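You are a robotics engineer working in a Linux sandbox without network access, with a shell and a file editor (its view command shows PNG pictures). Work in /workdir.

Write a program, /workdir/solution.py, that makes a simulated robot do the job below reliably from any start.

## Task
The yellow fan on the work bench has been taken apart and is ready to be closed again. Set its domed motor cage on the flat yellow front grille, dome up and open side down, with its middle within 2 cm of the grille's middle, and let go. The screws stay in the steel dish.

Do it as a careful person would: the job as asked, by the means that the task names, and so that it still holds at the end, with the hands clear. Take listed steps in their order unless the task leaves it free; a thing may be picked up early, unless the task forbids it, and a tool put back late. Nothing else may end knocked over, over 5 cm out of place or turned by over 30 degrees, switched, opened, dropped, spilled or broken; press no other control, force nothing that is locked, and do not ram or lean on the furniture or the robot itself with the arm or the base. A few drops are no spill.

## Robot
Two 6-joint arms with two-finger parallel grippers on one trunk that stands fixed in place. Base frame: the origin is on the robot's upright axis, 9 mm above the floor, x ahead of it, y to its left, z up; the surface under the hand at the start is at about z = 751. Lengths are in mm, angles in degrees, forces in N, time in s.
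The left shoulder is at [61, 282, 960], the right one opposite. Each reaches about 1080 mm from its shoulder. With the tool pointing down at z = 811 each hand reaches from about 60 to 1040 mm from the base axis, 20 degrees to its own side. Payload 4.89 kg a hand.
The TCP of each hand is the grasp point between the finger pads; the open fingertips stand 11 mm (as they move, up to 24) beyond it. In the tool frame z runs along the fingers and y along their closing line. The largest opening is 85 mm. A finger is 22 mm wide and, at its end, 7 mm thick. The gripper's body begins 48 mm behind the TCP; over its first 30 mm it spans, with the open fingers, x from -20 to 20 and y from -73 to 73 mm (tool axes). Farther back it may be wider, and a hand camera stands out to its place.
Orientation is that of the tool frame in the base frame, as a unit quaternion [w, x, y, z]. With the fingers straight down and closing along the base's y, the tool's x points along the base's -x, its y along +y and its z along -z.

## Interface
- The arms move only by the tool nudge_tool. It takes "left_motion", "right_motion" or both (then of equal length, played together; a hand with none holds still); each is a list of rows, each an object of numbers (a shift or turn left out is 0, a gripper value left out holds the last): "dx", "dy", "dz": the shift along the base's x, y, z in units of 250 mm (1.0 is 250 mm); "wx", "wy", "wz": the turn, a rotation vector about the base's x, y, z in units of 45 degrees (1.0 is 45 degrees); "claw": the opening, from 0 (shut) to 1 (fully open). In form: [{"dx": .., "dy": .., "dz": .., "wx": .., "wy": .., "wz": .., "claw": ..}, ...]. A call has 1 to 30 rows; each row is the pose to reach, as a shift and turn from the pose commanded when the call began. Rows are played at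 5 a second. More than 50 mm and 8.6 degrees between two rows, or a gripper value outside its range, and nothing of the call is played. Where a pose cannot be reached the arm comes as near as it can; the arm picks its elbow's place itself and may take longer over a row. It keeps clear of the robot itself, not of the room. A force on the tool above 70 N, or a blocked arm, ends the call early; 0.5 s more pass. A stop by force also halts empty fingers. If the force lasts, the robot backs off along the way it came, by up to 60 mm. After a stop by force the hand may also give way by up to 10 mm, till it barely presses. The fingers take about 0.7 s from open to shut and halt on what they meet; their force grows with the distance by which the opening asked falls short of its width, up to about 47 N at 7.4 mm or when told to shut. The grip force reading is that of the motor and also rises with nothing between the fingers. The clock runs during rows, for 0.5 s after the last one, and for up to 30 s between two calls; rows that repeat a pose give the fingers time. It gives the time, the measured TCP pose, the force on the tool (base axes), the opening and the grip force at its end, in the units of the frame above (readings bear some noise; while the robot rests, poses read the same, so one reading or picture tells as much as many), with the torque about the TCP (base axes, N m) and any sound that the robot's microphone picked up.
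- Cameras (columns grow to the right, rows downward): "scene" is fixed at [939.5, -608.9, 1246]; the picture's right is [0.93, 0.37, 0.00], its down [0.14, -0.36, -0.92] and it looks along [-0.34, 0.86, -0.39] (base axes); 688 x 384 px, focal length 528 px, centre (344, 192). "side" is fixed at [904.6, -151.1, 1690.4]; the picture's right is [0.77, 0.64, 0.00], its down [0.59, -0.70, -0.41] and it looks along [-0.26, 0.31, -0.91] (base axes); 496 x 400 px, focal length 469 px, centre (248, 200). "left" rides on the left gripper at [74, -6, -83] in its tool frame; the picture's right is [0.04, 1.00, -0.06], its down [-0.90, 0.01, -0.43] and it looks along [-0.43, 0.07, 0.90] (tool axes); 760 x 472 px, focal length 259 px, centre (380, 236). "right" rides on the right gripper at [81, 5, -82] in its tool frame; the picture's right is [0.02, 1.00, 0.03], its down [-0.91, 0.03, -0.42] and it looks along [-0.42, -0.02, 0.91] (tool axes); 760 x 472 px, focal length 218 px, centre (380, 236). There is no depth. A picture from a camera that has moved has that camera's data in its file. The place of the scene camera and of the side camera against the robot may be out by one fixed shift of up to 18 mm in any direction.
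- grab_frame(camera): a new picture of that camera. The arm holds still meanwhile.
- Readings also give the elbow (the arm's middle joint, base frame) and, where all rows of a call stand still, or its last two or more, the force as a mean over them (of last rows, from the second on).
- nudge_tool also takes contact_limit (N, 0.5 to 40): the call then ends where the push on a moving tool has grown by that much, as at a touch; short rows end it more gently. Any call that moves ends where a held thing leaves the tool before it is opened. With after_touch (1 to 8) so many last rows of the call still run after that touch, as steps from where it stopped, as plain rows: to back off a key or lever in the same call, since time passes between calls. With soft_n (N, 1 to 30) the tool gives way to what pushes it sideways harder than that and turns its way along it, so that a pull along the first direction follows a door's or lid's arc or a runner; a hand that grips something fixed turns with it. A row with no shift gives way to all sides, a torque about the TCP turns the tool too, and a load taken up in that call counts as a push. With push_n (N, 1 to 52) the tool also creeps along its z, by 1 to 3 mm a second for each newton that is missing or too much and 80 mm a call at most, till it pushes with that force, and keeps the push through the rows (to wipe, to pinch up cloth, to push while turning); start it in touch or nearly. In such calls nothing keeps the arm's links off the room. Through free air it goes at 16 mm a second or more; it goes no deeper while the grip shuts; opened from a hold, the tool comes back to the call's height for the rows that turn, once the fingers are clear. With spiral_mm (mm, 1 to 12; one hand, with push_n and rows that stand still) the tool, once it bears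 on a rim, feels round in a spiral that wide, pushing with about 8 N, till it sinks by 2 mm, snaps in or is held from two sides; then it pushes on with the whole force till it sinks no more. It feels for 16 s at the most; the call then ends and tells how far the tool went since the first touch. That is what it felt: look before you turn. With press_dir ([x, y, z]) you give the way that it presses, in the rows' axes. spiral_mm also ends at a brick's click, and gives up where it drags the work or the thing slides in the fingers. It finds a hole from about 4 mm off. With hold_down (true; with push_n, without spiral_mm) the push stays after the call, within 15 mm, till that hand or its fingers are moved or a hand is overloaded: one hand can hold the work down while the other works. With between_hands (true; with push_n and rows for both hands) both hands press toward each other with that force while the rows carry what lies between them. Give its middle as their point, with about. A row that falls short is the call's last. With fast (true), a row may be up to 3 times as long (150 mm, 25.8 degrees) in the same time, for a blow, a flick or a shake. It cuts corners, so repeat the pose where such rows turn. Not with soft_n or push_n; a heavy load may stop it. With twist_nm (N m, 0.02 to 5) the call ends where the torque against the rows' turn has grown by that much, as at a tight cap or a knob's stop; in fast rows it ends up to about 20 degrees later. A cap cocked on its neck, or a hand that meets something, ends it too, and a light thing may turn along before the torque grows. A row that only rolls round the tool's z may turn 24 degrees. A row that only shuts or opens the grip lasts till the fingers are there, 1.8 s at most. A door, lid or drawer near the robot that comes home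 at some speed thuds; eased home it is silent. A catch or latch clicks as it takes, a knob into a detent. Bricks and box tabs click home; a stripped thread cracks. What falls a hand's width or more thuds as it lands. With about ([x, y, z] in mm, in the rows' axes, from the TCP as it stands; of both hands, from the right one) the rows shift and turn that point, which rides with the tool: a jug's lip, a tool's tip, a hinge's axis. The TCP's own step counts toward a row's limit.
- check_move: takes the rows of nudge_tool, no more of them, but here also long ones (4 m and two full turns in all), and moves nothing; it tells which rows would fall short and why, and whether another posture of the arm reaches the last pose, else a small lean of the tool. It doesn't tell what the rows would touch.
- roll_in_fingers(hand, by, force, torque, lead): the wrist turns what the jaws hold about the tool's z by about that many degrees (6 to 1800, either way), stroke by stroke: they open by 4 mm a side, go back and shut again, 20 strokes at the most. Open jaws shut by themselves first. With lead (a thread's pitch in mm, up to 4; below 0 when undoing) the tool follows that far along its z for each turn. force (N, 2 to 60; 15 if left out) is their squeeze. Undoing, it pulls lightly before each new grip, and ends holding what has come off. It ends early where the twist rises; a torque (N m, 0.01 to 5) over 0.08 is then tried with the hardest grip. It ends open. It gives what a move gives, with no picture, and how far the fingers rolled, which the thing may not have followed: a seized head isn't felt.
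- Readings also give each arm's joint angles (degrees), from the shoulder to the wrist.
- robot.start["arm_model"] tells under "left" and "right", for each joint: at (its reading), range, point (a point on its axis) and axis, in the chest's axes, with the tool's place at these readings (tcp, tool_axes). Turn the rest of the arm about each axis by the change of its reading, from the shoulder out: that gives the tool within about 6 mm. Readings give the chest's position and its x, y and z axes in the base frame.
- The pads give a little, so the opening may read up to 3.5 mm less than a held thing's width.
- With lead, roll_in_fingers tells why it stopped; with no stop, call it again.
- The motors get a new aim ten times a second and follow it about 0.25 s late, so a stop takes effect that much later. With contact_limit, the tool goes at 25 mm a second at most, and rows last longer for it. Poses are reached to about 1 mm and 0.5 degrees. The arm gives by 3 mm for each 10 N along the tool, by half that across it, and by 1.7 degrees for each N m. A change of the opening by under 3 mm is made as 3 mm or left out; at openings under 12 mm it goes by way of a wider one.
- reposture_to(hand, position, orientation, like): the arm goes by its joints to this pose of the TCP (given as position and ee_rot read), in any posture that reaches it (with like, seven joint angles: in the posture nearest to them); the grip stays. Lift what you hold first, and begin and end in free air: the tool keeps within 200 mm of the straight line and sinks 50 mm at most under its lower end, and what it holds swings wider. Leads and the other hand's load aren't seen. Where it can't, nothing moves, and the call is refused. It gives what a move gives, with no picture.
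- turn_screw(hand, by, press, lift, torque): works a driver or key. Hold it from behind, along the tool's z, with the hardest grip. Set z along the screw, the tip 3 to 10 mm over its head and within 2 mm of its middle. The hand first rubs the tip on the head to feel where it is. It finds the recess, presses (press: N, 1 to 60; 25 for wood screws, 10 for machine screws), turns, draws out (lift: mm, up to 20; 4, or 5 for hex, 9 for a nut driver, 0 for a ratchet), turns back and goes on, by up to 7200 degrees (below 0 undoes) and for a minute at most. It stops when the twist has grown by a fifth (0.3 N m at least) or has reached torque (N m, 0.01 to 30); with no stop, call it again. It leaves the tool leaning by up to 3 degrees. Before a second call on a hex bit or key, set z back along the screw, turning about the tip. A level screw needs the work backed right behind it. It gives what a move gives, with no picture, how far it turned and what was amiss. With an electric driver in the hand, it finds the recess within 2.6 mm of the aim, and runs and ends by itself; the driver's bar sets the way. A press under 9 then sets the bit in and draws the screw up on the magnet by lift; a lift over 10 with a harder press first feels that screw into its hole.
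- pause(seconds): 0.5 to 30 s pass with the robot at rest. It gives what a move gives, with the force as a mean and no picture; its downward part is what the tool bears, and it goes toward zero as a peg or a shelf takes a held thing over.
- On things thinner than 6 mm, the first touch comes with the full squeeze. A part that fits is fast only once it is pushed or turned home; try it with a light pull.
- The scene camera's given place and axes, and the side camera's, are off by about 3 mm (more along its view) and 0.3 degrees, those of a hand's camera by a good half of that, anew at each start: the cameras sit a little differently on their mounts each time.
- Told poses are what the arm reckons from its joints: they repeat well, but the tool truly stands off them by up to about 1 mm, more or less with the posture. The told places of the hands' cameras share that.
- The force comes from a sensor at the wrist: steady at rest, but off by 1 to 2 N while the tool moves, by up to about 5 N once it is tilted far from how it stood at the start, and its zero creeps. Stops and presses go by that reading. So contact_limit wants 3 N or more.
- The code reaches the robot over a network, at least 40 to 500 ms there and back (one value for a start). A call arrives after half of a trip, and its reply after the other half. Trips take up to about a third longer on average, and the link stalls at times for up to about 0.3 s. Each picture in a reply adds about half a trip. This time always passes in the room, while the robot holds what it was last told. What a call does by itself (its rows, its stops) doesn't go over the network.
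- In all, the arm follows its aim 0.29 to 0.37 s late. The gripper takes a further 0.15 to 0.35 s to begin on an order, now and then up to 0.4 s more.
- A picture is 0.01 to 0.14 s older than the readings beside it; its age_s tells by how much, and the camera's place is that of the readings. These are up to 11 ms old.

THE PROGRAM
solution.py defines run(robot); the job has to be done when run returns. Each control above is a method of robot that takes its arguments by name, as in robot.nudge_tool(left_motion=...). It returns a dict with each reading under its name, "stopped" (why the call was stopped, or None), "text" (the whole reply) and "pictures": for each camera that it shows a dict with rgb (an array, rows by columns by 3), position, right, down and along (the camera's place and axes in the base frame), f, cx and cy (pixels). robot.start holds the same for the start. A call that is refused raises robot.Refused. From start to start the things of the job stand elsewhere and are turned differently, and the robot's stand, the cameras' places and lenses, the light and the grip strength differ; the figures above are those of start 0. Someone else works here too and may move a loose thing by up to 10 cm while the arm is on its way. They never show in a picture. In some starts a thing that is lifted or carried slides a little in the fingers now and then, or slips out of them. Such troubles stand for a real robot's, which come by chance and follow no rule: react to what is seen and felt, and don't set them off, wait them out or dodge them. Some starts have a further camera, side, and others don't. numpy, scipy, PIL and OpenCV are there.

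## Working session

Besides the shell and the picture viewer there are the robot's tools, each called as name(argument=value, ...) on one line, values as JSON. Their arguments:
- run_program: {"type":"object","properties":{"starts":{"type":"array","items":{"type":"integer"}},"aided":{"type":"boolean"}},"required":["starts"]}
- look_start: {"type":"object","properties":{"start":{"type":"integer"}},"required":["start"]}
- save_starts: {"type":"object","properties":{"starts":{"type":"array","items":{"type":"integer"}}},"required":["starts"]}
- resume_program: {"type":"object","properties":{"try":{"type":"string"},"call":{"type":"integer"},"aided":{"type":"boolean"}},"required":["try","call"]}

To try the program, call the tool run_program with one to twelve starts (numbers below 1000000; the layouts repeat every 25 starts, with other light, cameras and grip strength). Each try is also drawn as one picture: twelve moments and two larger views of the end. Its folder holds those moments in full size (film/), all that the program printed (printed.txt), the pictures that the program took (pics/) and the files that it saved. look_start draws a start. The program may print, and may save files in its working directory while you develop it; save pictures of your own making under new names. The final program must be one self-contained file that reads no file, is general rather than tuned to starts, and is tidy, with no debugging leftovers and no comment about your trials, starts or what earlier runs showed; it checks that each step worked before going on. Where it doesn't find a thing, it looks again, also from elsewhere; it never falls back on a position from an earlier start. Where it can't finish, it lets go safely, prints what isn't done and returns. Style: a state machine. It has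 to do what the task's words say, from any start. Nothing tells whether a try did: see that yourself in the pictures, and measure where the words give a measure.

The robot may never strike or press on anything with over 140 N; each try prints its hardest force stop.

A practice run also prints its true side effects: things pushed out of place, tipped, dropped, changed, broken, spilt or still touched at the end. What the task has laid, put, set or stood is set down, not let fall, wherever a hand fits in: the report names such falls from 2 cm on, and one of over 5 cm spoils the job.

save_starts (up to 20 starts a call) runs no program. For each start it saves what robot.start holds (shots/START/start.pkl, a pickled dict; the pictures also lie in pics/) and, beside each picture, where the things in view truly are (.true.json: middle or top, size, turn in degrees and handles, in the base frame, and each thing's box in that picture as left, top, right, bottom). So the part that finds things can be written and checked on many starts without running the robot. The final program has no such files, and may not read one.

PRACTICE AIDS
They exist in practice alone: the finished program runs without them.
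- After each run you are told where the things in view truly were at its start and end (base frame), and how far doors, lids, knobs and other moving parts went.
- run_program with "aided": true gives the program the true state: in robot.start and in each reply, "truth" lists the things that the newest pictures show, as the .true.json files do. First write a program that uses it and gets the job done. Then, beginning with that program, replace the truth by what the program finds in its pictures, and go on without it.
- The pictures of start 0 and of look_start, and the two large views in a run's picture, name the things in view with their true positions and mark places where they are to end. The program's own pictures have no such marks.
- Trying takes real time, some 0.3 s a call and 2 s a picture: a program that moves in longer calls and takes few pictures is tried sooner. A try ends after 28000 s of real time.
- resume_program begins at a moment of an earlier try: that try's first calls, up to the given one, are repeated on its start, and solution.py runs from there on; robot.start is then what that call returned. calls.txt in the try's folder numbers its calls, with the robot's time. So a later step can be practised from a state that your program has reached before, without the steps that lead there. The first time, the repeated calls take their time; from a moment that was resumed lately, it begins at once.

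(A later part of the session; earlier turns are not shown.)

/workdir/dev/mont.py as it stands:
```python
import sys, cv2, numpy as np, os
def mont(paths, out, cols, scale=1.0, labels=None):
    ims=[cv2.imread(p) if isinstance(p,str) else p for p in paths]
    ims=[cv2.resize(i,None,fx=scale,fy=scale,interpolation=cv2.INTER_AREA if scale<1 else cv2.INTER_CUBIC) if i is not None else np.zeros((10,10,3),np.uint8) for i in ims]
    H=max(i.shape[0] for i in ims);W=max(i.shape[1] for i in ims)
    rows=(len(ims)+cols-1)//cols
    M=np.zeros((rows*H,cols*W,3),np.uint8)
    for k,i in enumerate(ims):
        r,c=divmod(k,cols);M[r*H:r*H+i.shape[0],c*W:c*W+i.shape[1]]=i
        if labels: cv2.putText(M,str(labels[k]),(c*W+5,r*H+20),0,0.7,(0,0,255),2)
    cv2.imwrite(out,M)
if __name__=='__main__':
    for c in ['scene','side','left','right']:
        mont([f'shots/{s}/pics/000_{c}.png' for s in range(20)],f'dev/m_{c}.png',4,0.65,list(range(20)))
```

View /workdir/dev/crop.png

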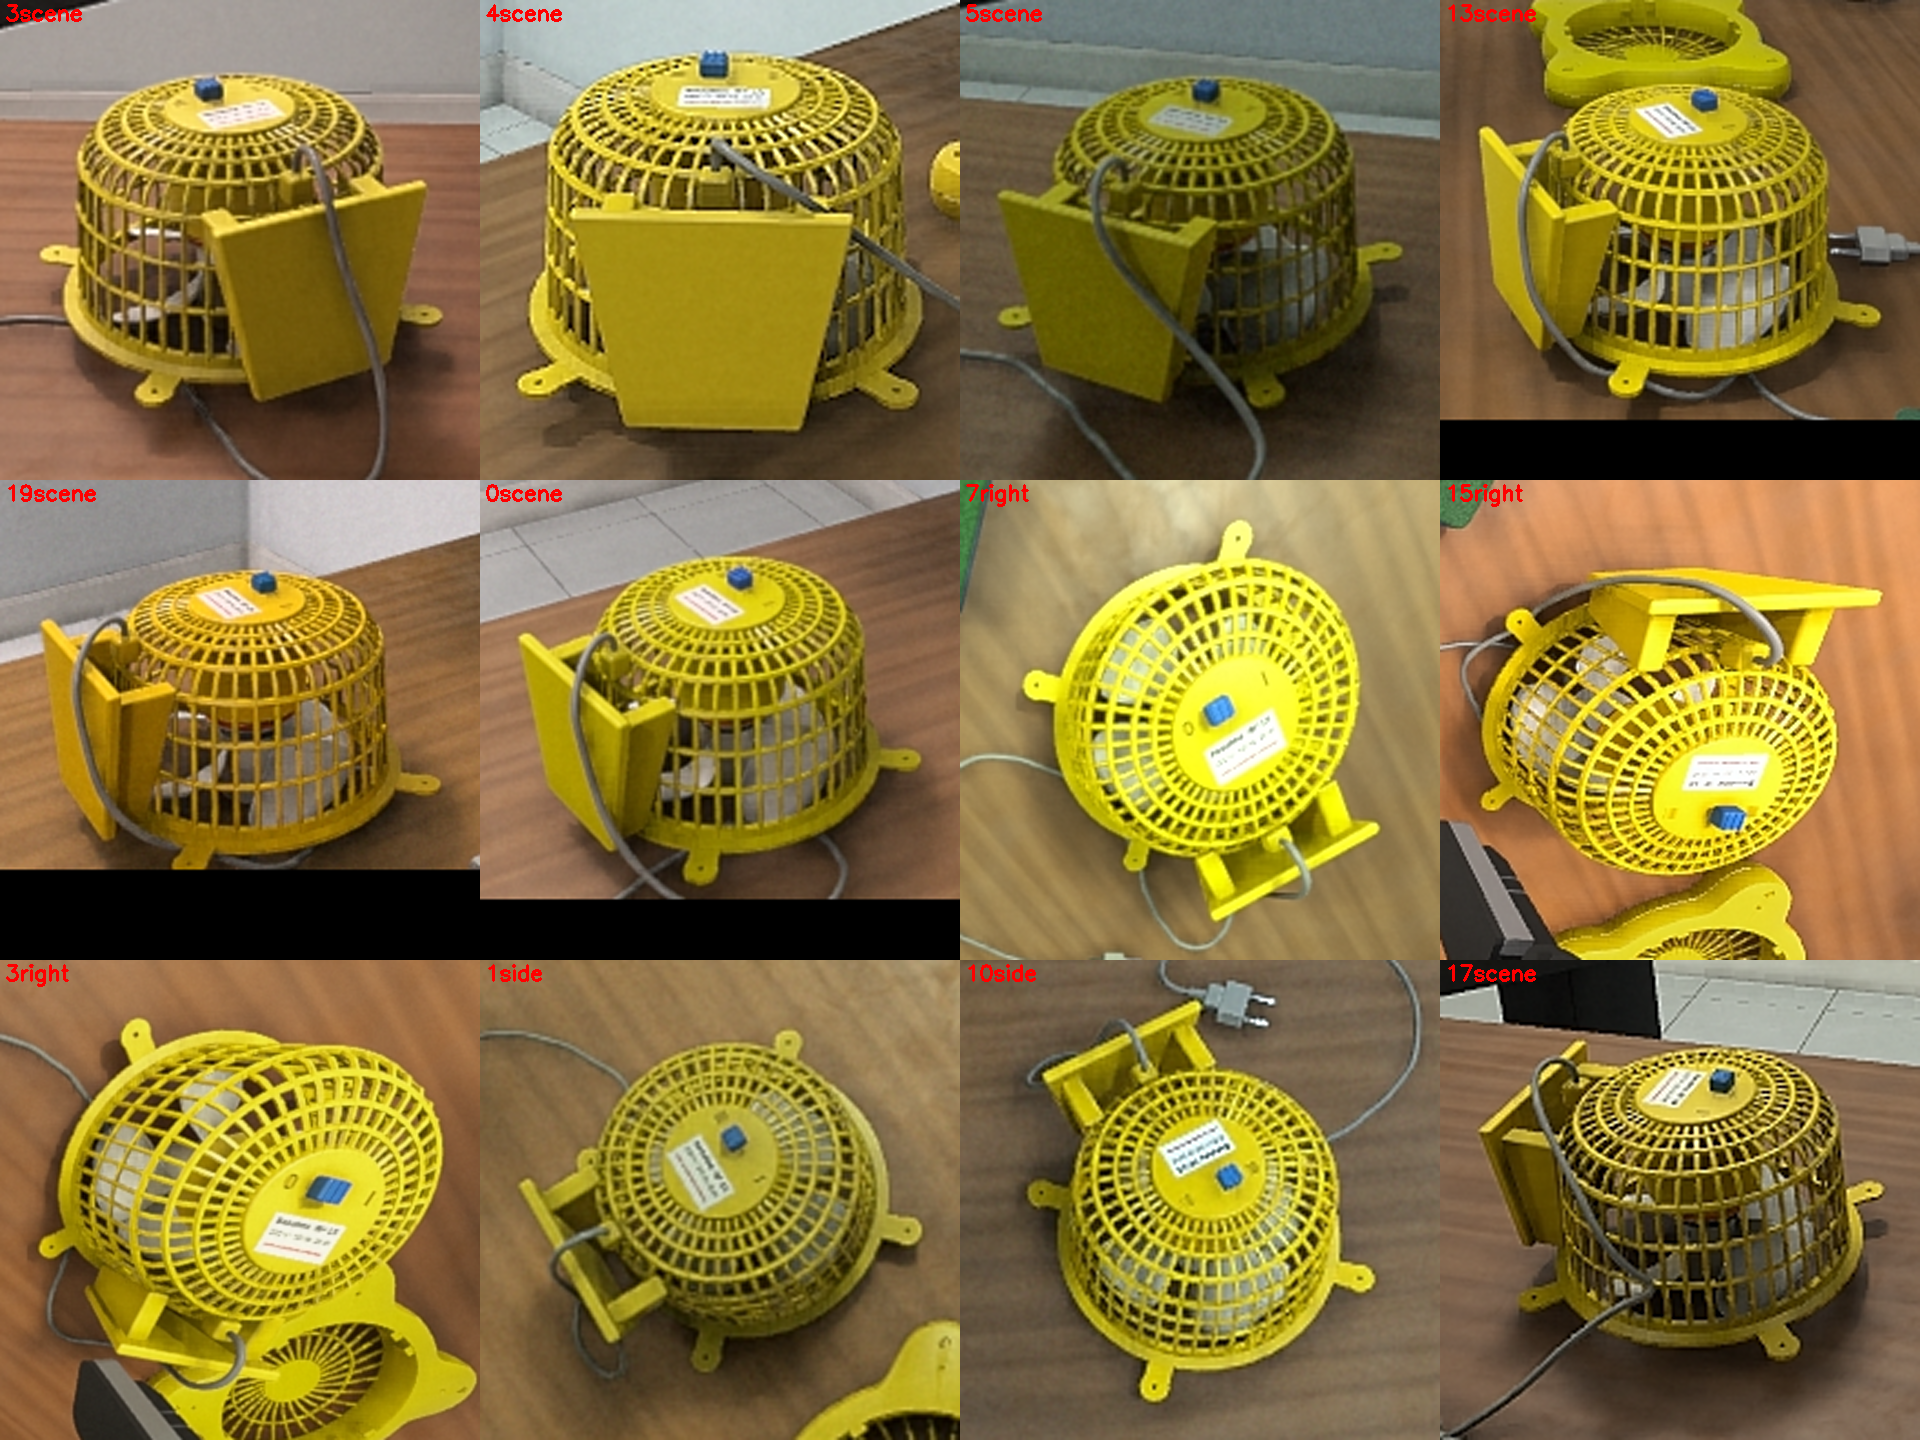

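```bash
cd /workdir; cat > dev/base.py <<'E'
import numpy as np, pickle, cv2
from scipy.spatial.transform import Rotation as Rot

DOWN = np.array([[-1., 0, 0], [0, 1, 0], [0, 0, -1]])
def Rz(d): return Rot.from_euler('z', d, degrees=True).as_matrix()
def Rv(v): return Rot.from_rotvec(np.radians(np.asarray(v, float))).as_matrix()
def quat2R(q): return Rot.from_quat([q[1], q[2], q[3], q[0]]).as_matrix()

class Bot:
    def __init__(s, robot):
        s.r = robot; s.last = robot.start; s.log = []
    def pose(s, h): return np.array(s.last[h + '_position'], float), quat2R(s.last[h + '_ee_rot'])
    def rows(s, h, p, R, step=40., turn=7.5, claw=None):
        p0, R0 = s.pose(h)
        d = np.asarray(p, float) - p0
        w = np.degrees(Rot.from_matrix(R @ R0.T).as_rotvec())
        n = int(max(1, np.ceil(np.linalg.norm(d) / step), np.ceil(np.linalg.norm(w) / turn)))
        out = []
        for i in range(1, min(n, 30) + 1):
            a = i / n
            row = dict(zip(('dx', 'dy', 'dz', 'wx', 'wy', 'wz'), map(float, np.r_[d * a / 250, w * a / 45])))
            if claw is not None: row['claw'] = claw
            out.append(row)
        return out, n <= 30
    def move(s, h, p, R, step=40., turn=7.5, claw=None, **kw):
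        while True:
            rows, done = s.rows(h, p, R, step, turn, claw)
            s.last = s.r.nudge_tool(**{h + '_motion': rows}, **kw)
            if done or s.last['stopped']: break
        s.show(h)
        return s.last
    def grip(s, h, claw, n=1):
        s.last = s.r.nudge_tool(**{h + '_motion': [{'claw': claw}] * n})
        s.show(h)
    def show(s, h):
        L = s.last
        print(h, L['clock'], L[h + '_position'], np.round(Rot.from_matrix(quat2R(L[h + '_ee_rot']) @ DOWN.T).as_rotvec(degrees=True), 1), 'F', L[h + '_wrist_force'], 'T', L[h + '_torque'], 'w', L[h + '_grip_width'], L[h + '_gripper_force'], L[h + '_joint angles'], L['stopped'], list(L.get('pictures', {})))
    def snap(s, cam):
        r = s.r.grab_frame(camera=cam)
        s.log.append(dict(cam=cam, pic=r['pictures'][cam], truth=r.get('truth'), read={k: v for k, v in s.last.items() if k not in ('pictures', 'truth')}))
        return r
    def save(s): pickle.dump(s.log, open('log.pkl', 'wb'))
    def camera_pose(s, h, eye, target, up):
        """tool pose that puts the hand camera at eye looking at target; up: rough direction of the picture's up"""
        pic = s.r.start['pictures'][h]
        p0, R0 = np.array(s.r.start[h + '_position']), quat2R(s.r.start[h + '_ee_rot'])
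        C = R0.T @ np.array([pic['right'], pic['down'], pic['along']]).T
        c = R0.T @ (pic['position'] - p0)
        a = np.asarray(target, float) - eye; a /= np.linalg.norm(a)
        r = np.cross(-np.asarray(up, float), a); r /= np.linalg.norm(r)
        W = np.array([r, np.cross(a, r), a]).T
        R = Rot.from_matrix(W @ C.T).as_matrix()
        return eye - R @ c, R
E
cat dev/base.py > solution.py; cat >> solution.py <<'E'

def run(robot):
    b = Bot(robot)
    T = {t['name']: t for t in robot.start['truth']}
    c = np.array(T['desk fan impeller']['pivot']); g = np.array(T['desk fan']['centre'])
    yaw = T['desk fan motor cage']['yaw']
    n = Rz(yaw - 90)[:, 0]; t = Rz(yaw)[:, 0]
    r = b.snap('right'); print(r.keys()); print(r['text'])
    def view(h, xy, z, a, lean=(0, 0, 0)):
        R = Rv(lean) @ Rz(a) @ DOWN
        p = np.r_[xy[:2], z] - R @ np.array([80, 0, -82.])
        b.move(h, p, R); b.snap(h)
    view('right', c, 1100, 0)
    print(b.last['text'])
    view('right', c, 1020, 0)
    view('right', c + 100 * n, 1020, 0)
    view('right', c + 100 * n, 1000, yaw + 90)
    view('right', c + 100 * n + 40 * t, 1000, yaw + 90)
    view('right', c + 200 * n, 960, yaw + 90)
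    view('right', c + 260 * n, 900, yaw + 90, 25 * t)
    view('right', c + 200 * n, 1020, yaw + 90)
    view('right', c + 90 * n - 150 * t, 1020, yaw)
    view('right', c + 90 * n - 200 * t, 920, yaw, 20 * n)
    view('right', c - 220 * t, 920, yaw, 20 * n)
    view('right', c - 220 * t, 1100, yaw)
    b.move('right', [500, -250, 1100], DOWN)
    view('left', g - [90, 0, 0], 1080, 0)
    view('left', g - [0, 0, 0], 1000, 0, (0, -20, 0))
    view('left', g - [0, 0, 0], 940, 0, (0, -20, 0))
    view('left', g - [150, 0, 0], 940, 0)
    view('left', g - [220, -40, 0], 900, 0, (0, -20, 0))
    b.save()
E
```

```text
(no output)
```

run_program(starts=[0], aided=true)

```text
start 0: the program ran to its end; ended at 37 s after 36 calls; force stops 0; side effects: none; picture: runs/002_start0/film.png
truly, at the start (base frame, mm): desk fan motor cage middle [672.0, -36.0, 821.0], turned -31.0 degrees; desk fan middle [947.0, 219.0, 767.0], turned -128.0 degrees; desk fan switch middle [679.0, -13.0, 884.0], slid to 0.0 (shut 0.0, open 12.0); sponge middle [566.0, -301.0, 767.0]; desk fan cord middle [734.0, -148.0, 772.0]; desk fan impeller middle [677.0, -28.0, 775.0], turned to -0.0 degrees (shut 0.0, open 360.0)
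truly, at the end (base frame, mm): desk fan motor cage middle [672.0, -36.0, 821.0], turned -31.0 degrees; desk fan middle [947.0, 219.0, 767.0], turned -128.0 degrees; tester screwdriver middle [1108.0, 312.0, 759.0], turned -49.0 degrees; desk fan switch middle [679.0, -13.0, 884.0], slid to 0.0 (shut 0.0, open 12.0); desk fan impeller middle [677.0, -28.0, 775.0], turned to 0.2 degrees (shut 0.0, open 360.0); desk fan plug middle [859.0, -63.0, 758.0], turned 32.0 degrees; paint brush middle [1133.0, 377.0, 760.0], turned -50.0 degrees; sponge middle [566.0, -301.0, 767.0]; desk fan cord middle [733.0, -148.0, 772.0]; screw dish middle [1249.0, 197.0, 763.0], turned -128.0 degrees
truly, parts that move: desk fan switch slides from 0 (shut) to 12 (open) mm: 0 at the start, 0 to 0 on the way, 0 at the end; desk fan impeller turns from 0 (shut) to 360 (open) degrees: -0 at the start, -0 to 0.2 on the way, 0.2 at the end; spares drawer slides from 0 (shut) to 320 (open) mm: 0 at the start, 0 to 0 on the way, 0 at the end
45.5, 0.0, 55.9, 101.7, 90.0, 19.6] None []
right 5.9 [705.0, -113.9, 938.2] [ 0.1  0.1 -0.3] F [0.8, 0.3, 0.1] T [-0.05, 0.13, -0.03] w 85.1 0.1 [14.5, 33.3, 0.0, 76.8, 110.1, 89.9, 14.8] None []
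right 8.6 [667.4, -44.8, 917.8] [ 0.2  0.1 59. ] F [0.4, -0.4, 0.3] T [0.07, 0.07, 0.01] w 85.1 0.0 [20.8, 34.4, 0.0, 78.2, 112.4, 89.8, -38.2] None []
right 9.9 [700.6, -65.4, 917.6] [-0.4 -0.2 59. ] F [0.2, 0.1, 0.0] T [-0.03, 0.03, -0.01] w 85.1 0.1 [18.5, 36.6, 0.0, 74.6, 111.5, 90.3, -40.5] None []
right 11.6 [615.4, -132.0, 878.2] [ 0.2 -0.1 59.1] F [0.9, 0.0, 0.0] T [-0.03, 0.13, -0.01] w 85.1 0.1 [14.9, 26.2, 0.0, 98.2, 124.3, 89.7, -44.1] None []
right 13.6 [598.1, -157.9, 860.0] [ 12.6 -22.4  58.2] F [0.9, -0.9, 0.1] T [0.11, 0.13, 0.08] w 85.1 0.1 [4.9, 21.1, 0.0, 119.5, 155.8, 70.4, -51.5] None []
right 15.4 [615.1, -131.5, 937.9] [ 0.2 -0.1 58.9] F [0.1, -0.3, -0.7] T [0.05, 0.02, -0.01] w 85.1 0.1 [15.0, 22.0, 0.0, 94.4, 116.4, 89.8, -43.9] None []
right 18.9 [571.1, -68.6, 937.8] [ -0.3   0.1 -31.3] F [0.3, -0.4, -0.1] T [0.06, 0.04, 0.0] w 85.1 0.1 [22.1, 21.6, 0.0, 94.9, 116.1, 90.3, 53.4] None []
right 20.6 [546.9, -55.6, 870.0] [ -5.  -19.3 -30.4] F [-0.2, 0.5, -1.0] T [-0.08, -0.08, -0.01] w 85.1 0.0 [30.9, 24.8, 0.0, 107.8, 142.5, 107.3, 60.2] None []
right 22.3 [577.3, 32.0, 870.8] [ -5.6 -19.8 -30.4] F [-0.4, 0.0, -1.5] T [-0.03, -0.12, 0.03] w 85.1 0.0 [36.4, 33.7, 0.0, 92.1, 133.8, 108.7, 65.8] None []
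right 24.1 [556.4, 43.8, 1017.3] [  0.   0. -31.] F [0.6, 0.3, -0.6] T [-0.03, 0.07, 0.01] w 85.1 0.2 [31.7, 25.6, 0.0, 76.8, 102.3, 90.0, 62.7] None []
right 26.8 [500.6, -250.3, 1100.1] [ 0.  -0.1 -0.3] F [0.4, -0.1, 0.0] T [0.01, 0.07, -0.01] w 85.1 0.0 [4.6, -5.1, 0.0, 101.1, 96.1, 90.0, 4.8] None []
left 29.8 [916.2, 222.7, 997.9] [ 0.  -0.2  0. ] F [0.4, 0.3, -0.4] T [-0.01, 0.05, 0.01] w 85.1 0.0 [4.2, 69.4, 0.0, 1.1, 70.7, 90.0, 4.2] None []
left 31.0 [936.3, 222.5, 989.8] [-0.1 -3.7  0. ] F [0.1, 0.2, 0.1] T [-0.03, 0.0, 0.01] w 85.1 0.1 [4.2, 70.4, 0.0, 1.3, 75.5, 90.1, 4.2] None []
left 32.5 [983.7, 221.2, 945.9] [ -0.1 -11.3   0. ] F [0.3, 0.3, -0.2] T [-0.05, 0.04, -0.02] w 85.1 0.0 [4.2, 74.4, 0.0, 2.4, 87.9, 90.7, 4.1] None []
left 34.4 [877.3, 219.6, 858.6] [-0.1 -0.3  0. ] F [0.3, 0.2, -0.1] T [-0.03, 0.05, 0.01] w 85.1 0.1 [4.6, 55.6, 0.0, 49.2, 105.1, 89.9, 4.6] None []
left 36.2 [830.5, 259.1, 849.4] [  0.2 -19.8  -0.1] F [0.2, 0.2, -0.3] T [-0.02, 0.01, -0.02] w 85.1 0.0 [2.3, 42.1, 0.0, 84.3, 146.1, 91.0, 2.1] None []
```

```bash
cd /workdir; ls runs/002_start0 runs/002_start0/pics; head -c 3000 runs/002_start0/printed.txt; cat runs/002_start0/calls.txt | head -5; python3 - <<'E'
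import pickle,sys,glob
sys.path.insert(0,'dev')
from mont import mont
L=pickle.load(open(glob.glob('runs/002_start0/**/log.pkl',recursive=True)[0],'rb'))
ims=[l['pic']['rgb'][:,:,::-1].copy() for l in L]
mont(ims[1:7],'dev/a.png',2,1,range(1,7))
mont(ims[7:13],'dev/b.png',2,1,range(7,13))
mont(ims[13:],'dev/c.png',2,1,range(13,19))
E
```

```text
runs/002_start0:
calls.txt
film
film.png
log.pkl
pics
printed.txt
solution.py

runs/002_start0/pics:
000_left.json
000_left.png
000_right.json
000_right.png
000_scene.json
000_scene.png
000_side.json
000_side.png
001_right.json
001_right.png
003_right.json
003_right.png
005_right.json
005_right.png
008_right.json
008_right.png
010_right.json
010_right.png
012_right.json
012_right.png
015_right.json
015_right.png
017_right.json
017_right.png
019_right.json
019_right.png
022_right.json
022_right.png
024_right.json
024_right.png
026_right.json
026_right.png
029_right.json
029_right.png
033_left.json
033_left.png
035_left.json
035_left.png
037_left.json
037_left.png
039_left.json
039_left.png
042_left.json
042_left.png
dict_keys(['stopped', 'text', 'taken', 'truth', 'pictures'])
taken
right 2.8 [756.9, -27.9, 1017.2] [-0.1  0.2  0.1] F [-0.1, -0.3, -0.2] T [0.05, -0.03, -0.01] w 85.1 0.0 [19.7, 44.3, 0.0, 46.3, 90.5, 90.1, 19.6] None []
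clock: 2.8
left_position: [548.3, 290.0, 1011.5]
left_ee_rot: [-0.001, 0.0, 1.0, -0.001]
left_wrist_force: [0.3, 0.0, 0.1]
left_torque: [-0.01, 0.03, -0.01]
left_grip_width: 85.1
left_gripper_force: 0.0
left_joint angles: [-0.5, 2.4, 0.0, 107.1, 109.4, 89.9, -0.5]
left_elbow: [77.9, 413.1, 1384.9]
right_position: [756.9, -27.9, 1017.2]
right_ee_rot: [-0.002, -0.001, 1.0, -0.001]
right_wrist_force: [-0.1, -0.3, -0.2]
right_torque: [0.05, -0.03, -0.01]
right_grip_width: 85.1
right_gripper_force: 0.0
right_joint angles: [19.7, 44.3, 0.0, 46.3, 90.5, 90.1, 19.6]
right_elbow: [337.2, -313.0, 1264.1]
right joints allow a turn about the tool's z of: [150.0, -190.0]
chest position: [0.3, -0.1, 959.9]
chest axes: [[1.0, 0.0001, -0.0001], [-0.0001, 1.0, 0.0], [0.0001, 0.0, 1.0]]
right 4.3 [757.1, -27.8, 938.9] [ 0.1 -0.3  0.1] F [0.1, -0.2, 0.7] T [0.01, 0.01, 0.0] w 85.1 0.2 [19.7, 45.5, 0.0, 55.9, 101.7, 90.0, 19.6] None []
right 5.9 [705.0, -113.9, 938.2] [ 0.1  0.1 -0.3] F [0.8, 0.3, 0.1] T [-0.05, 0.13, -0.03] w 85.1 0.1 [14.5, 33.3, 0.0, 76.8, 110.1, 89.9, 14.8] None []
right 8.6 [667.4, -44.8, 917.8] [ 0.2  0.1 59. ] F [0.4, -0.4, 0.3] T [0.07, 0.07, 0.01] w 85.1 0.0 [20.8, 34.4, 0.0, 78.2, 112.4, 89.8, -38.2] None []
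right 9.9 [700.6, -65.4, 917.6] [-0.4 -0.2 59. ] F [0.2, 0.1, 0.0] T [-0.03, 0.03, -0.01] w 85.1 0.1 [18.5, 36.6, 0.0, 74.6, 111.5, 90.3, -40.5] None []
right 11.6 [615.4, -132.0, 878.2] [ 0.2 -0.1 59.1] F [0.9, 0.0, 0.0] T [-0.03, 0.13, -0.01] w 85.1 0.1 [14.9, 26.2, 0.0, 98.2, 124.3, 89.7, -44.1] None []
right 13.6 [598.1, -157.9, 860.0] [ 12.6 -22.4  58.2] F [0.9, -0.9, 0.1] T [0.11, 0.13, 0.08] w 85.1 0.1 [4.9, 21.1, 0.0, 119.5, 155.8, 70.4, -51.5] None []
right 15.4 [615.1, -131.5, 937.9] [ 0.2 -0.1 58.9] F [0.1, -0.3, -0.7] T [0.05, 0.02, -0.01] w 85.1 0.1 [15.0, 22.0, 0.0, 94.4, 116.4, 89.8, -43.9] None []
right 18.9 [571.1, -68.6, 937.8] [ -0.3   0.1 -31.3] F [0.3, -0.4, -0.1] T [0.06, 0.04, 0.0] w 85.1 0.1 [22.1, 21.6, 0.0, 94.9, 116.1, 90.3, 53.4] None []
right 20.6 [546.9, -55.6, 870.0] [ -5.  -19.3 -30.4] F [-0.2, 0.5, -1.0] T [-0.08, -0.08, -0.01] w 85.1 0.0 [30.9, 24.8, 0.0, 107.8, 142.5, 107.3, 60.2] None []
right 22.3 [577.3, 32.0, 870.8] [ -5.6 -19.8 -30.4] F [-0.4, 0.0, -1.5] T [-0.03, -0.12, 0.03] w 85.1 0.0 [36.4, 33.7, 0.0, 92.1, 133.8, 108.7, 65.8] None []
right 24.1 [556.4, 43.8, 1017.3] [  0.   0. -31.] F [0.6, 0.3, -0.6] T [-0.03, 0.07, 0.01] w 85.1 0.2 [31.7, 25.6, 0.0, 76.8, 102.3, 90.0, 62.7] None []
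right 26.8 [500.6, -250.3, 1100.1] [ 0.  -0.1 -0.3] F [0.4, -0.1, 0.0] T [0.01, 0.07, -0.01] w 85.1 0.0 [4.6, -5.1, 0.0, 101.1, 96.1, 90.0, 4.8] None []
left 29.8 [916.2, 222.7, 997.9] [ 0.  -0.2  0. ] F [0.4, 0.3, -0.4] T [-0.01, 0.05, 0.01] w 85.1 0.0 [4.2, 69.4, 0.0, 1.1, 70.7, 90.0, 4.2] No1 0.1 s grab_frame
2 2.8 s nudge_tool
3 3.0 s grab_frame
4 4.3 s nudge_tool
5 4.4 s grab_frame
```

View /workdir/dev/a.png

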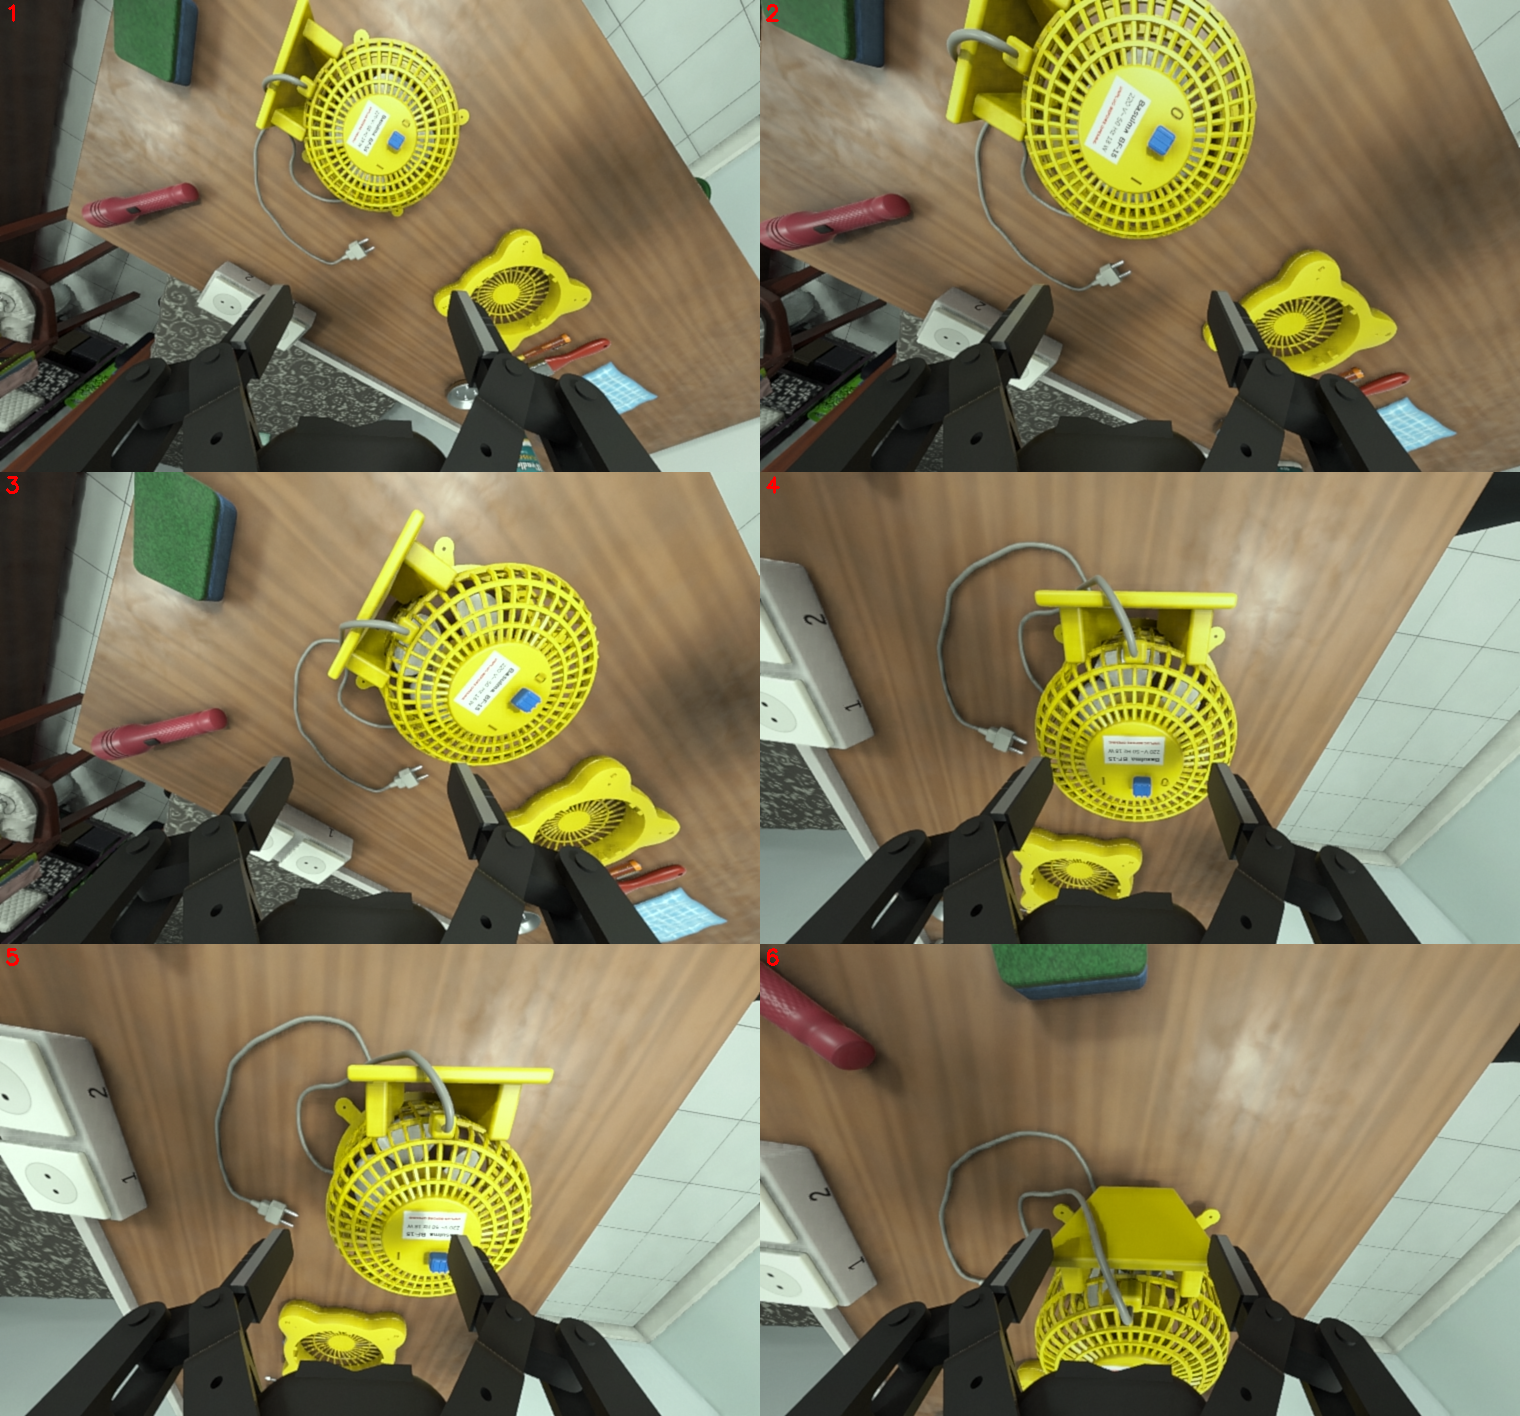

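View /workdir/dev/b.png

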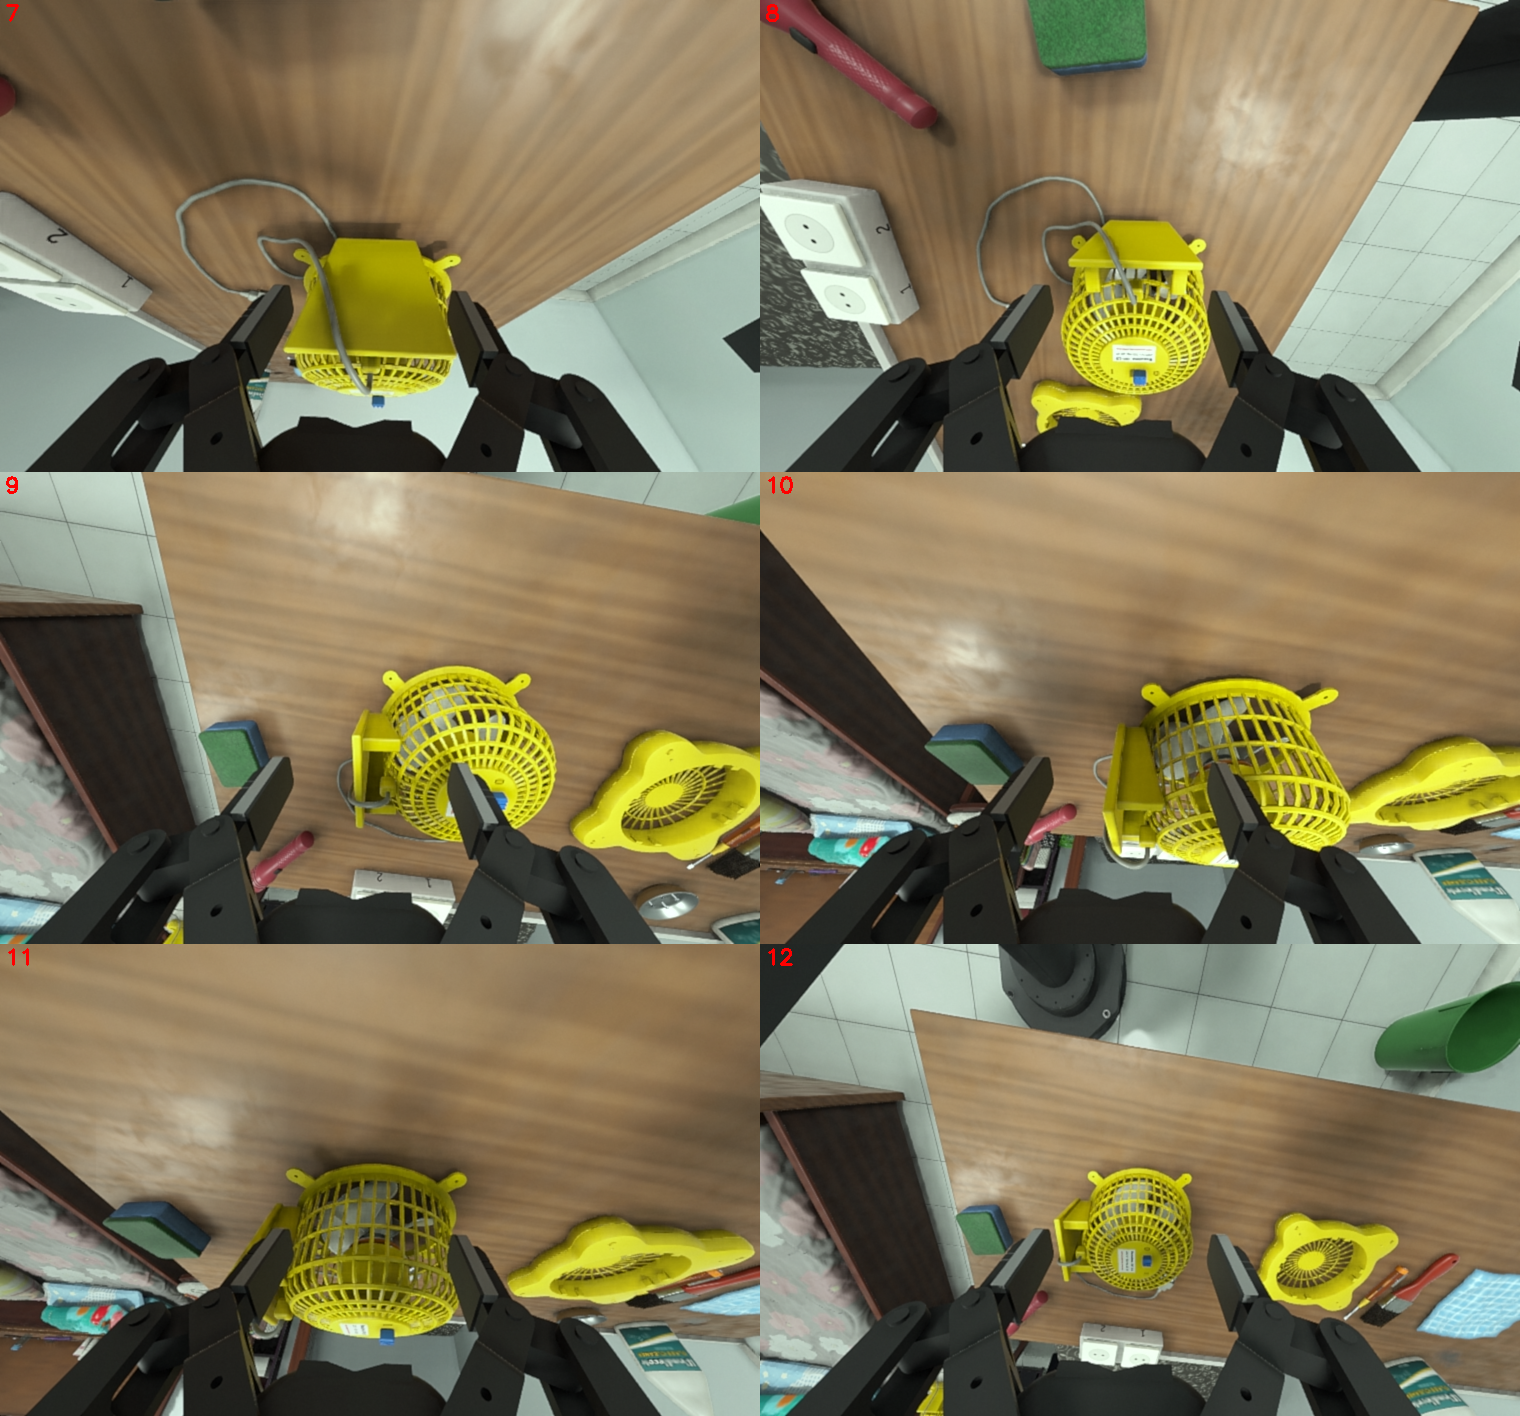

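View /workdir/dev/c.png

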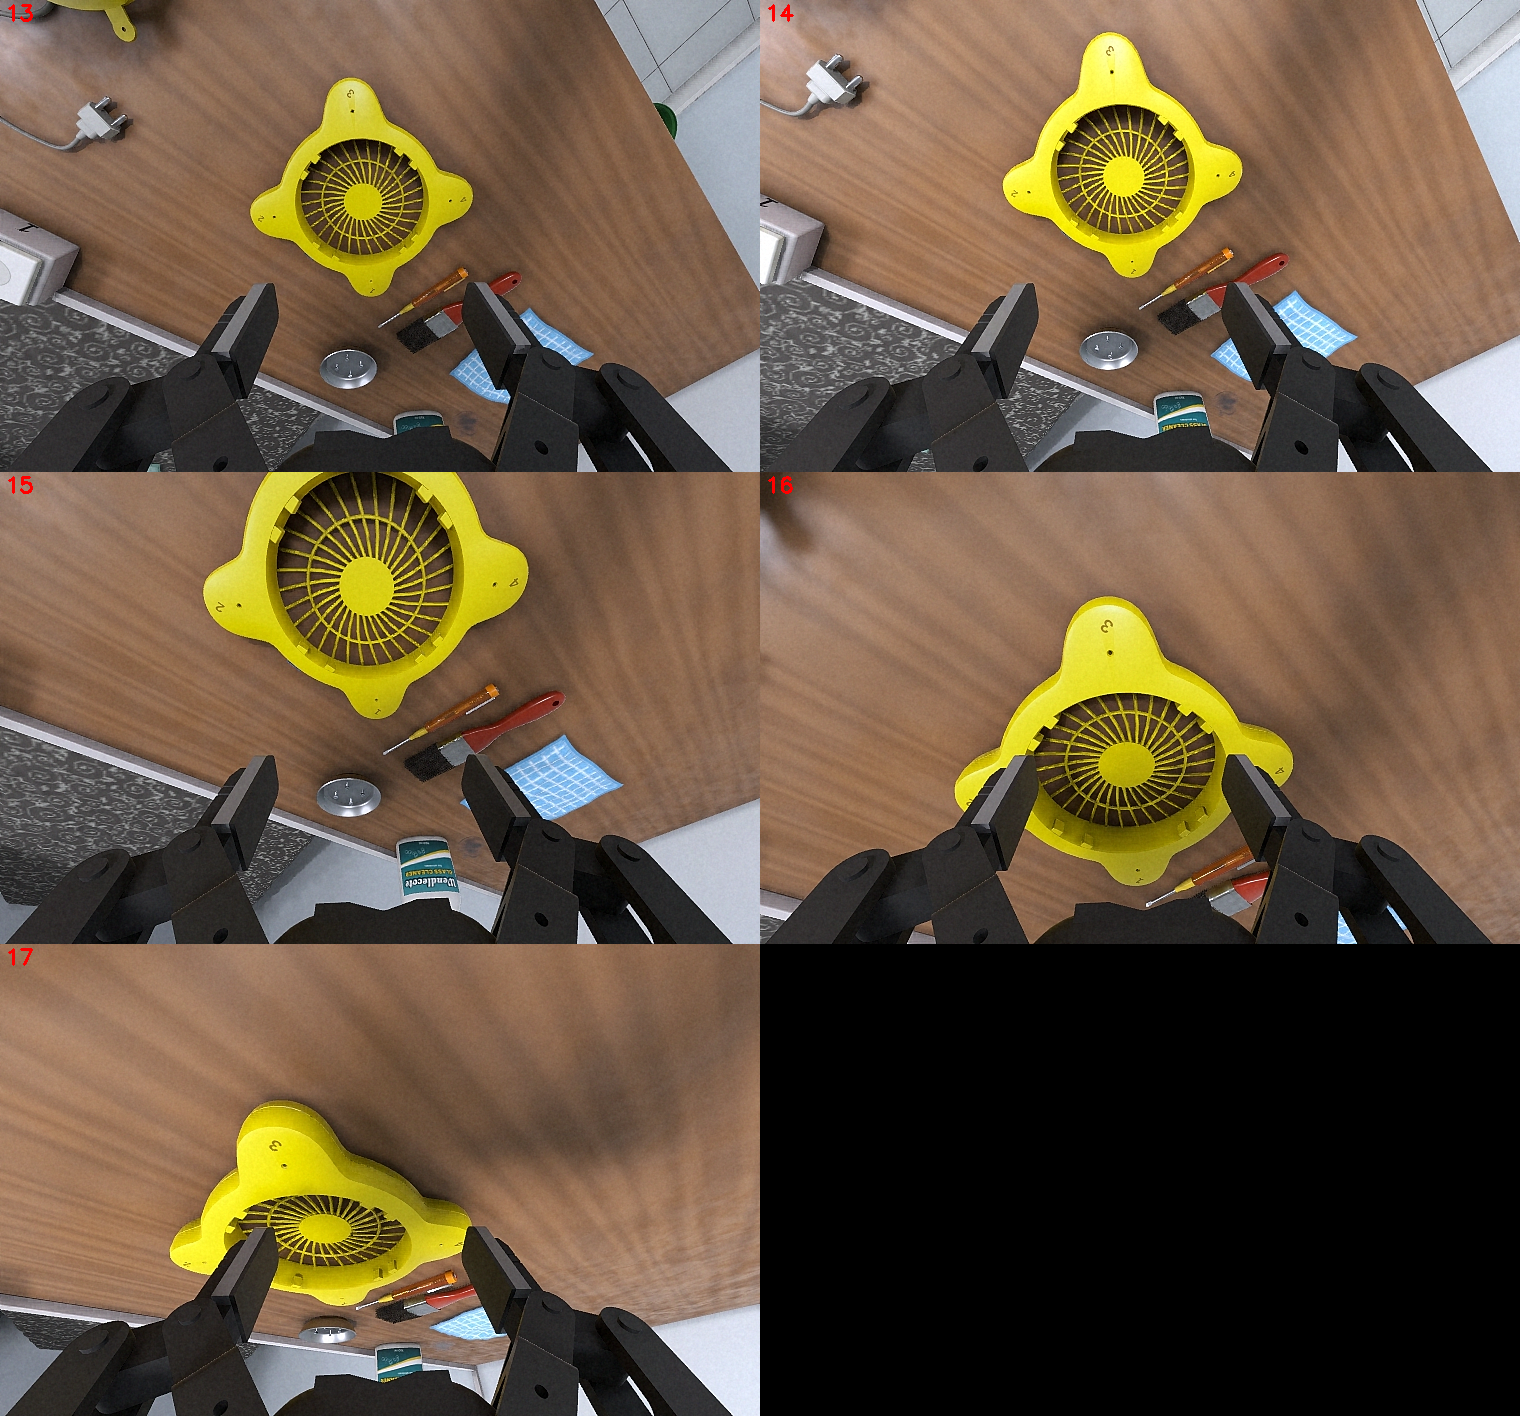

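```bash
cd /workdir; cat > dev/rect.py <<'E'
import pickle,sys,numpy as np,cv2
sys.path.insert(0,'dev')
from base import *
from mont import mont
def proj(pic,P):
    d=P-pic['position']; z=d@pic['along']
    return np.stack([pic['cx']+pic['f']*(d@pic['right'])/z,pic['cy']+pic['f']*(d@pic['down'])/z],-1)
def rect(pic,o,u,v,ur,vr,s=3,grid=10):
    U,V=np.meshgrid(np.arange(ur[0],ur[1],1/s),np.arange(vr[1],vr[0],-1/s))
    q=proj(pic,o+U[...,None]*u+V[...,None]*v).astype(np.float32)
    im=cv2.remap(pic['rgb'][:,:,::-1].copy(),q[...,0]-.5,q[...,1]-.5,cv2.INTER_CUBIC)
    ov=im.copy()
    for a in range(int(np.ceil(ur[0]/grid))*grid,ur[1],grid):
        x=int((a-ur[0])*s); cv2.line(ov,(x,0),(x,9999),(255,0,0) if a%50 else (0,0,255),1)
        if a%20==0: cv2.putText(im,str(a),(x-10,im.shape[0]-5),0,.4,(255,255,255),1);cv2.putText(ov,str(a),(x-10,im.shape[0]-5),0,.4,(255,255,255),1)
    for a in range(int(np.ceil(vr[0]/grid))*grid,vr[1],grid):
        y=int((vr[1]-a)*s); cv2.line(ov,(0,y),(9999,y),(255,0,0) if a%50 else (0,0,255),1)
        if a%20==0: cv2.putText(im,str(a),(2,y+4),0,.4,(255,255,255),1);cv2.putText(ov,str(a),(2,y+4),0,.4,(255,255,255),1)
    return cv2.addWeighted(im,.7,ov,.3,0)
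def ray(pic,uv):
    d=pic['along']+(uv[0]-pic['cx'])/pic['f']*pic['right']+(uv[1]-pic['cy'])/pic['f']*pic['down']
    return d/np.linalg.norm(d)
def tri(obs):
    A=np.zeros((3,3));b=np.zeros(3)
    for pic,uv in obs:
        d=ray(pic,uv);M=np.eye(3)-np.outer(d,d);A+=M;b+=M@pic['position']
    P=np.linalg.solve(A,b)
    return P,[np.round(proj(p,P)-uv,1).tolist() for p,uv in obs]
E
python3 - <<'E'
import sys
sys.path.insert(0,'dev')
from rect import *
L=pickle.load(open('runs/002_start0/log.pkl','rb')); P=[l['pic'] for l in L]
o=np.array([677,-28,751.]); R=Rz(-31-90)  # x toward the plate
def loc(p): return np.round(R.T@(p-o),1)
for name,obs in {
 'plate top outer corner A':[(3,(329,674-472)),(4,(1035-760,590-472)),(5,(348,1065-944)),(7,(286,349)),(8,(1068-760,263))],
 'plate top outer corner B':[(3,(415,509-472)),(4,(1236-760,594-472)),(5,(553,1068-944)),(7,(457,355)),(8,(1203-760,265))],
 'plate bottom outer A':[(6,(1101-760,1187-944)),(7,(337,239)),(8,(1107-760,221))],
 'plate bottom outer B':[(6,(1174-760,1188-944)),(7,(415,241)),(8,(1166-760,222))],
 'tab hole near B':[(3,(444,549-472)),(4,(1217-760,636-472)),(6,(1211-760,1216-944)),(7,(452,260)),(8,(1199-760,245)),(9,(391,679-472)),(10,(1152-760,692-472))],
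 'tab far':[(9,(523,681-472)),(10,(1328-760,695-472)),(11,(460,1178-944)),(1,(463,117))],
 'switch':[(1,(396,142)),(2,(1162-760,142)),(3,(529,702-472)),(4,(1141-760,789-472)),(8,(1139-760,379))],
}.items():
    p,e=tri([(P[i],np.array(uv)+.5) for i,uv in obs]);print(name,loc(p),e)
X,Y,Z=R.T
ims=[rect(P[4],o+[0,0,104],X,Y,(20,130),(-80,80),5),rect(P[5],o+[0,0,104],X,Y,(20,130),(-80,80),5),rect(P[3],o+[0,0,104],X,Y,(20,130),(-80,80),5)]
mont(ims,'dev/a.png',3)
E
```

```text
plate top outer corner A [107.   55.7 117.7] [[0.4, 1.1], [0.6, 1.2], [2.2, 1.3], [-2.8, 2.2], [0.9, -2.4]]
plate top outer corner B [108.  -52.6 116.5] [[1.5, 1.0], [1.8, -0.5], [1.4, 0.7], [-1.5, 0.9], [-0.8, -2.3]]
plate bottom outer A [105.8  37.5  23.3] [[-2.1, 0.3], [-0.3, -0.2], [2.0, -0.1]]
plate bottom outer B [107.4 -33.1  24.3] [[-1.2, 0.4], [-0.9, 0.0], [1.7, -0.4]]
tab hole near B [ 77.  -74.7  22.4] [[0.8, -1.4], [-0.0, -0.8], [0.1, -0.6], [-0.6, -0.1], [-0.1, -0.6], [0.6, -0.3], [1.2, 1.2]]
tab far [-77.2 -75.5  18.6] [[0.8, -0.6], [-0.7, -0.3], [-0.4, 0.5], [-0.1, 0.3]]
switch [-13.5  -4.2 135.5] [[0.3, -1.2], [0.2, 0.6], [-1.1, 1.1], [0.2, 0.1], [0.1, -0.0]]
```

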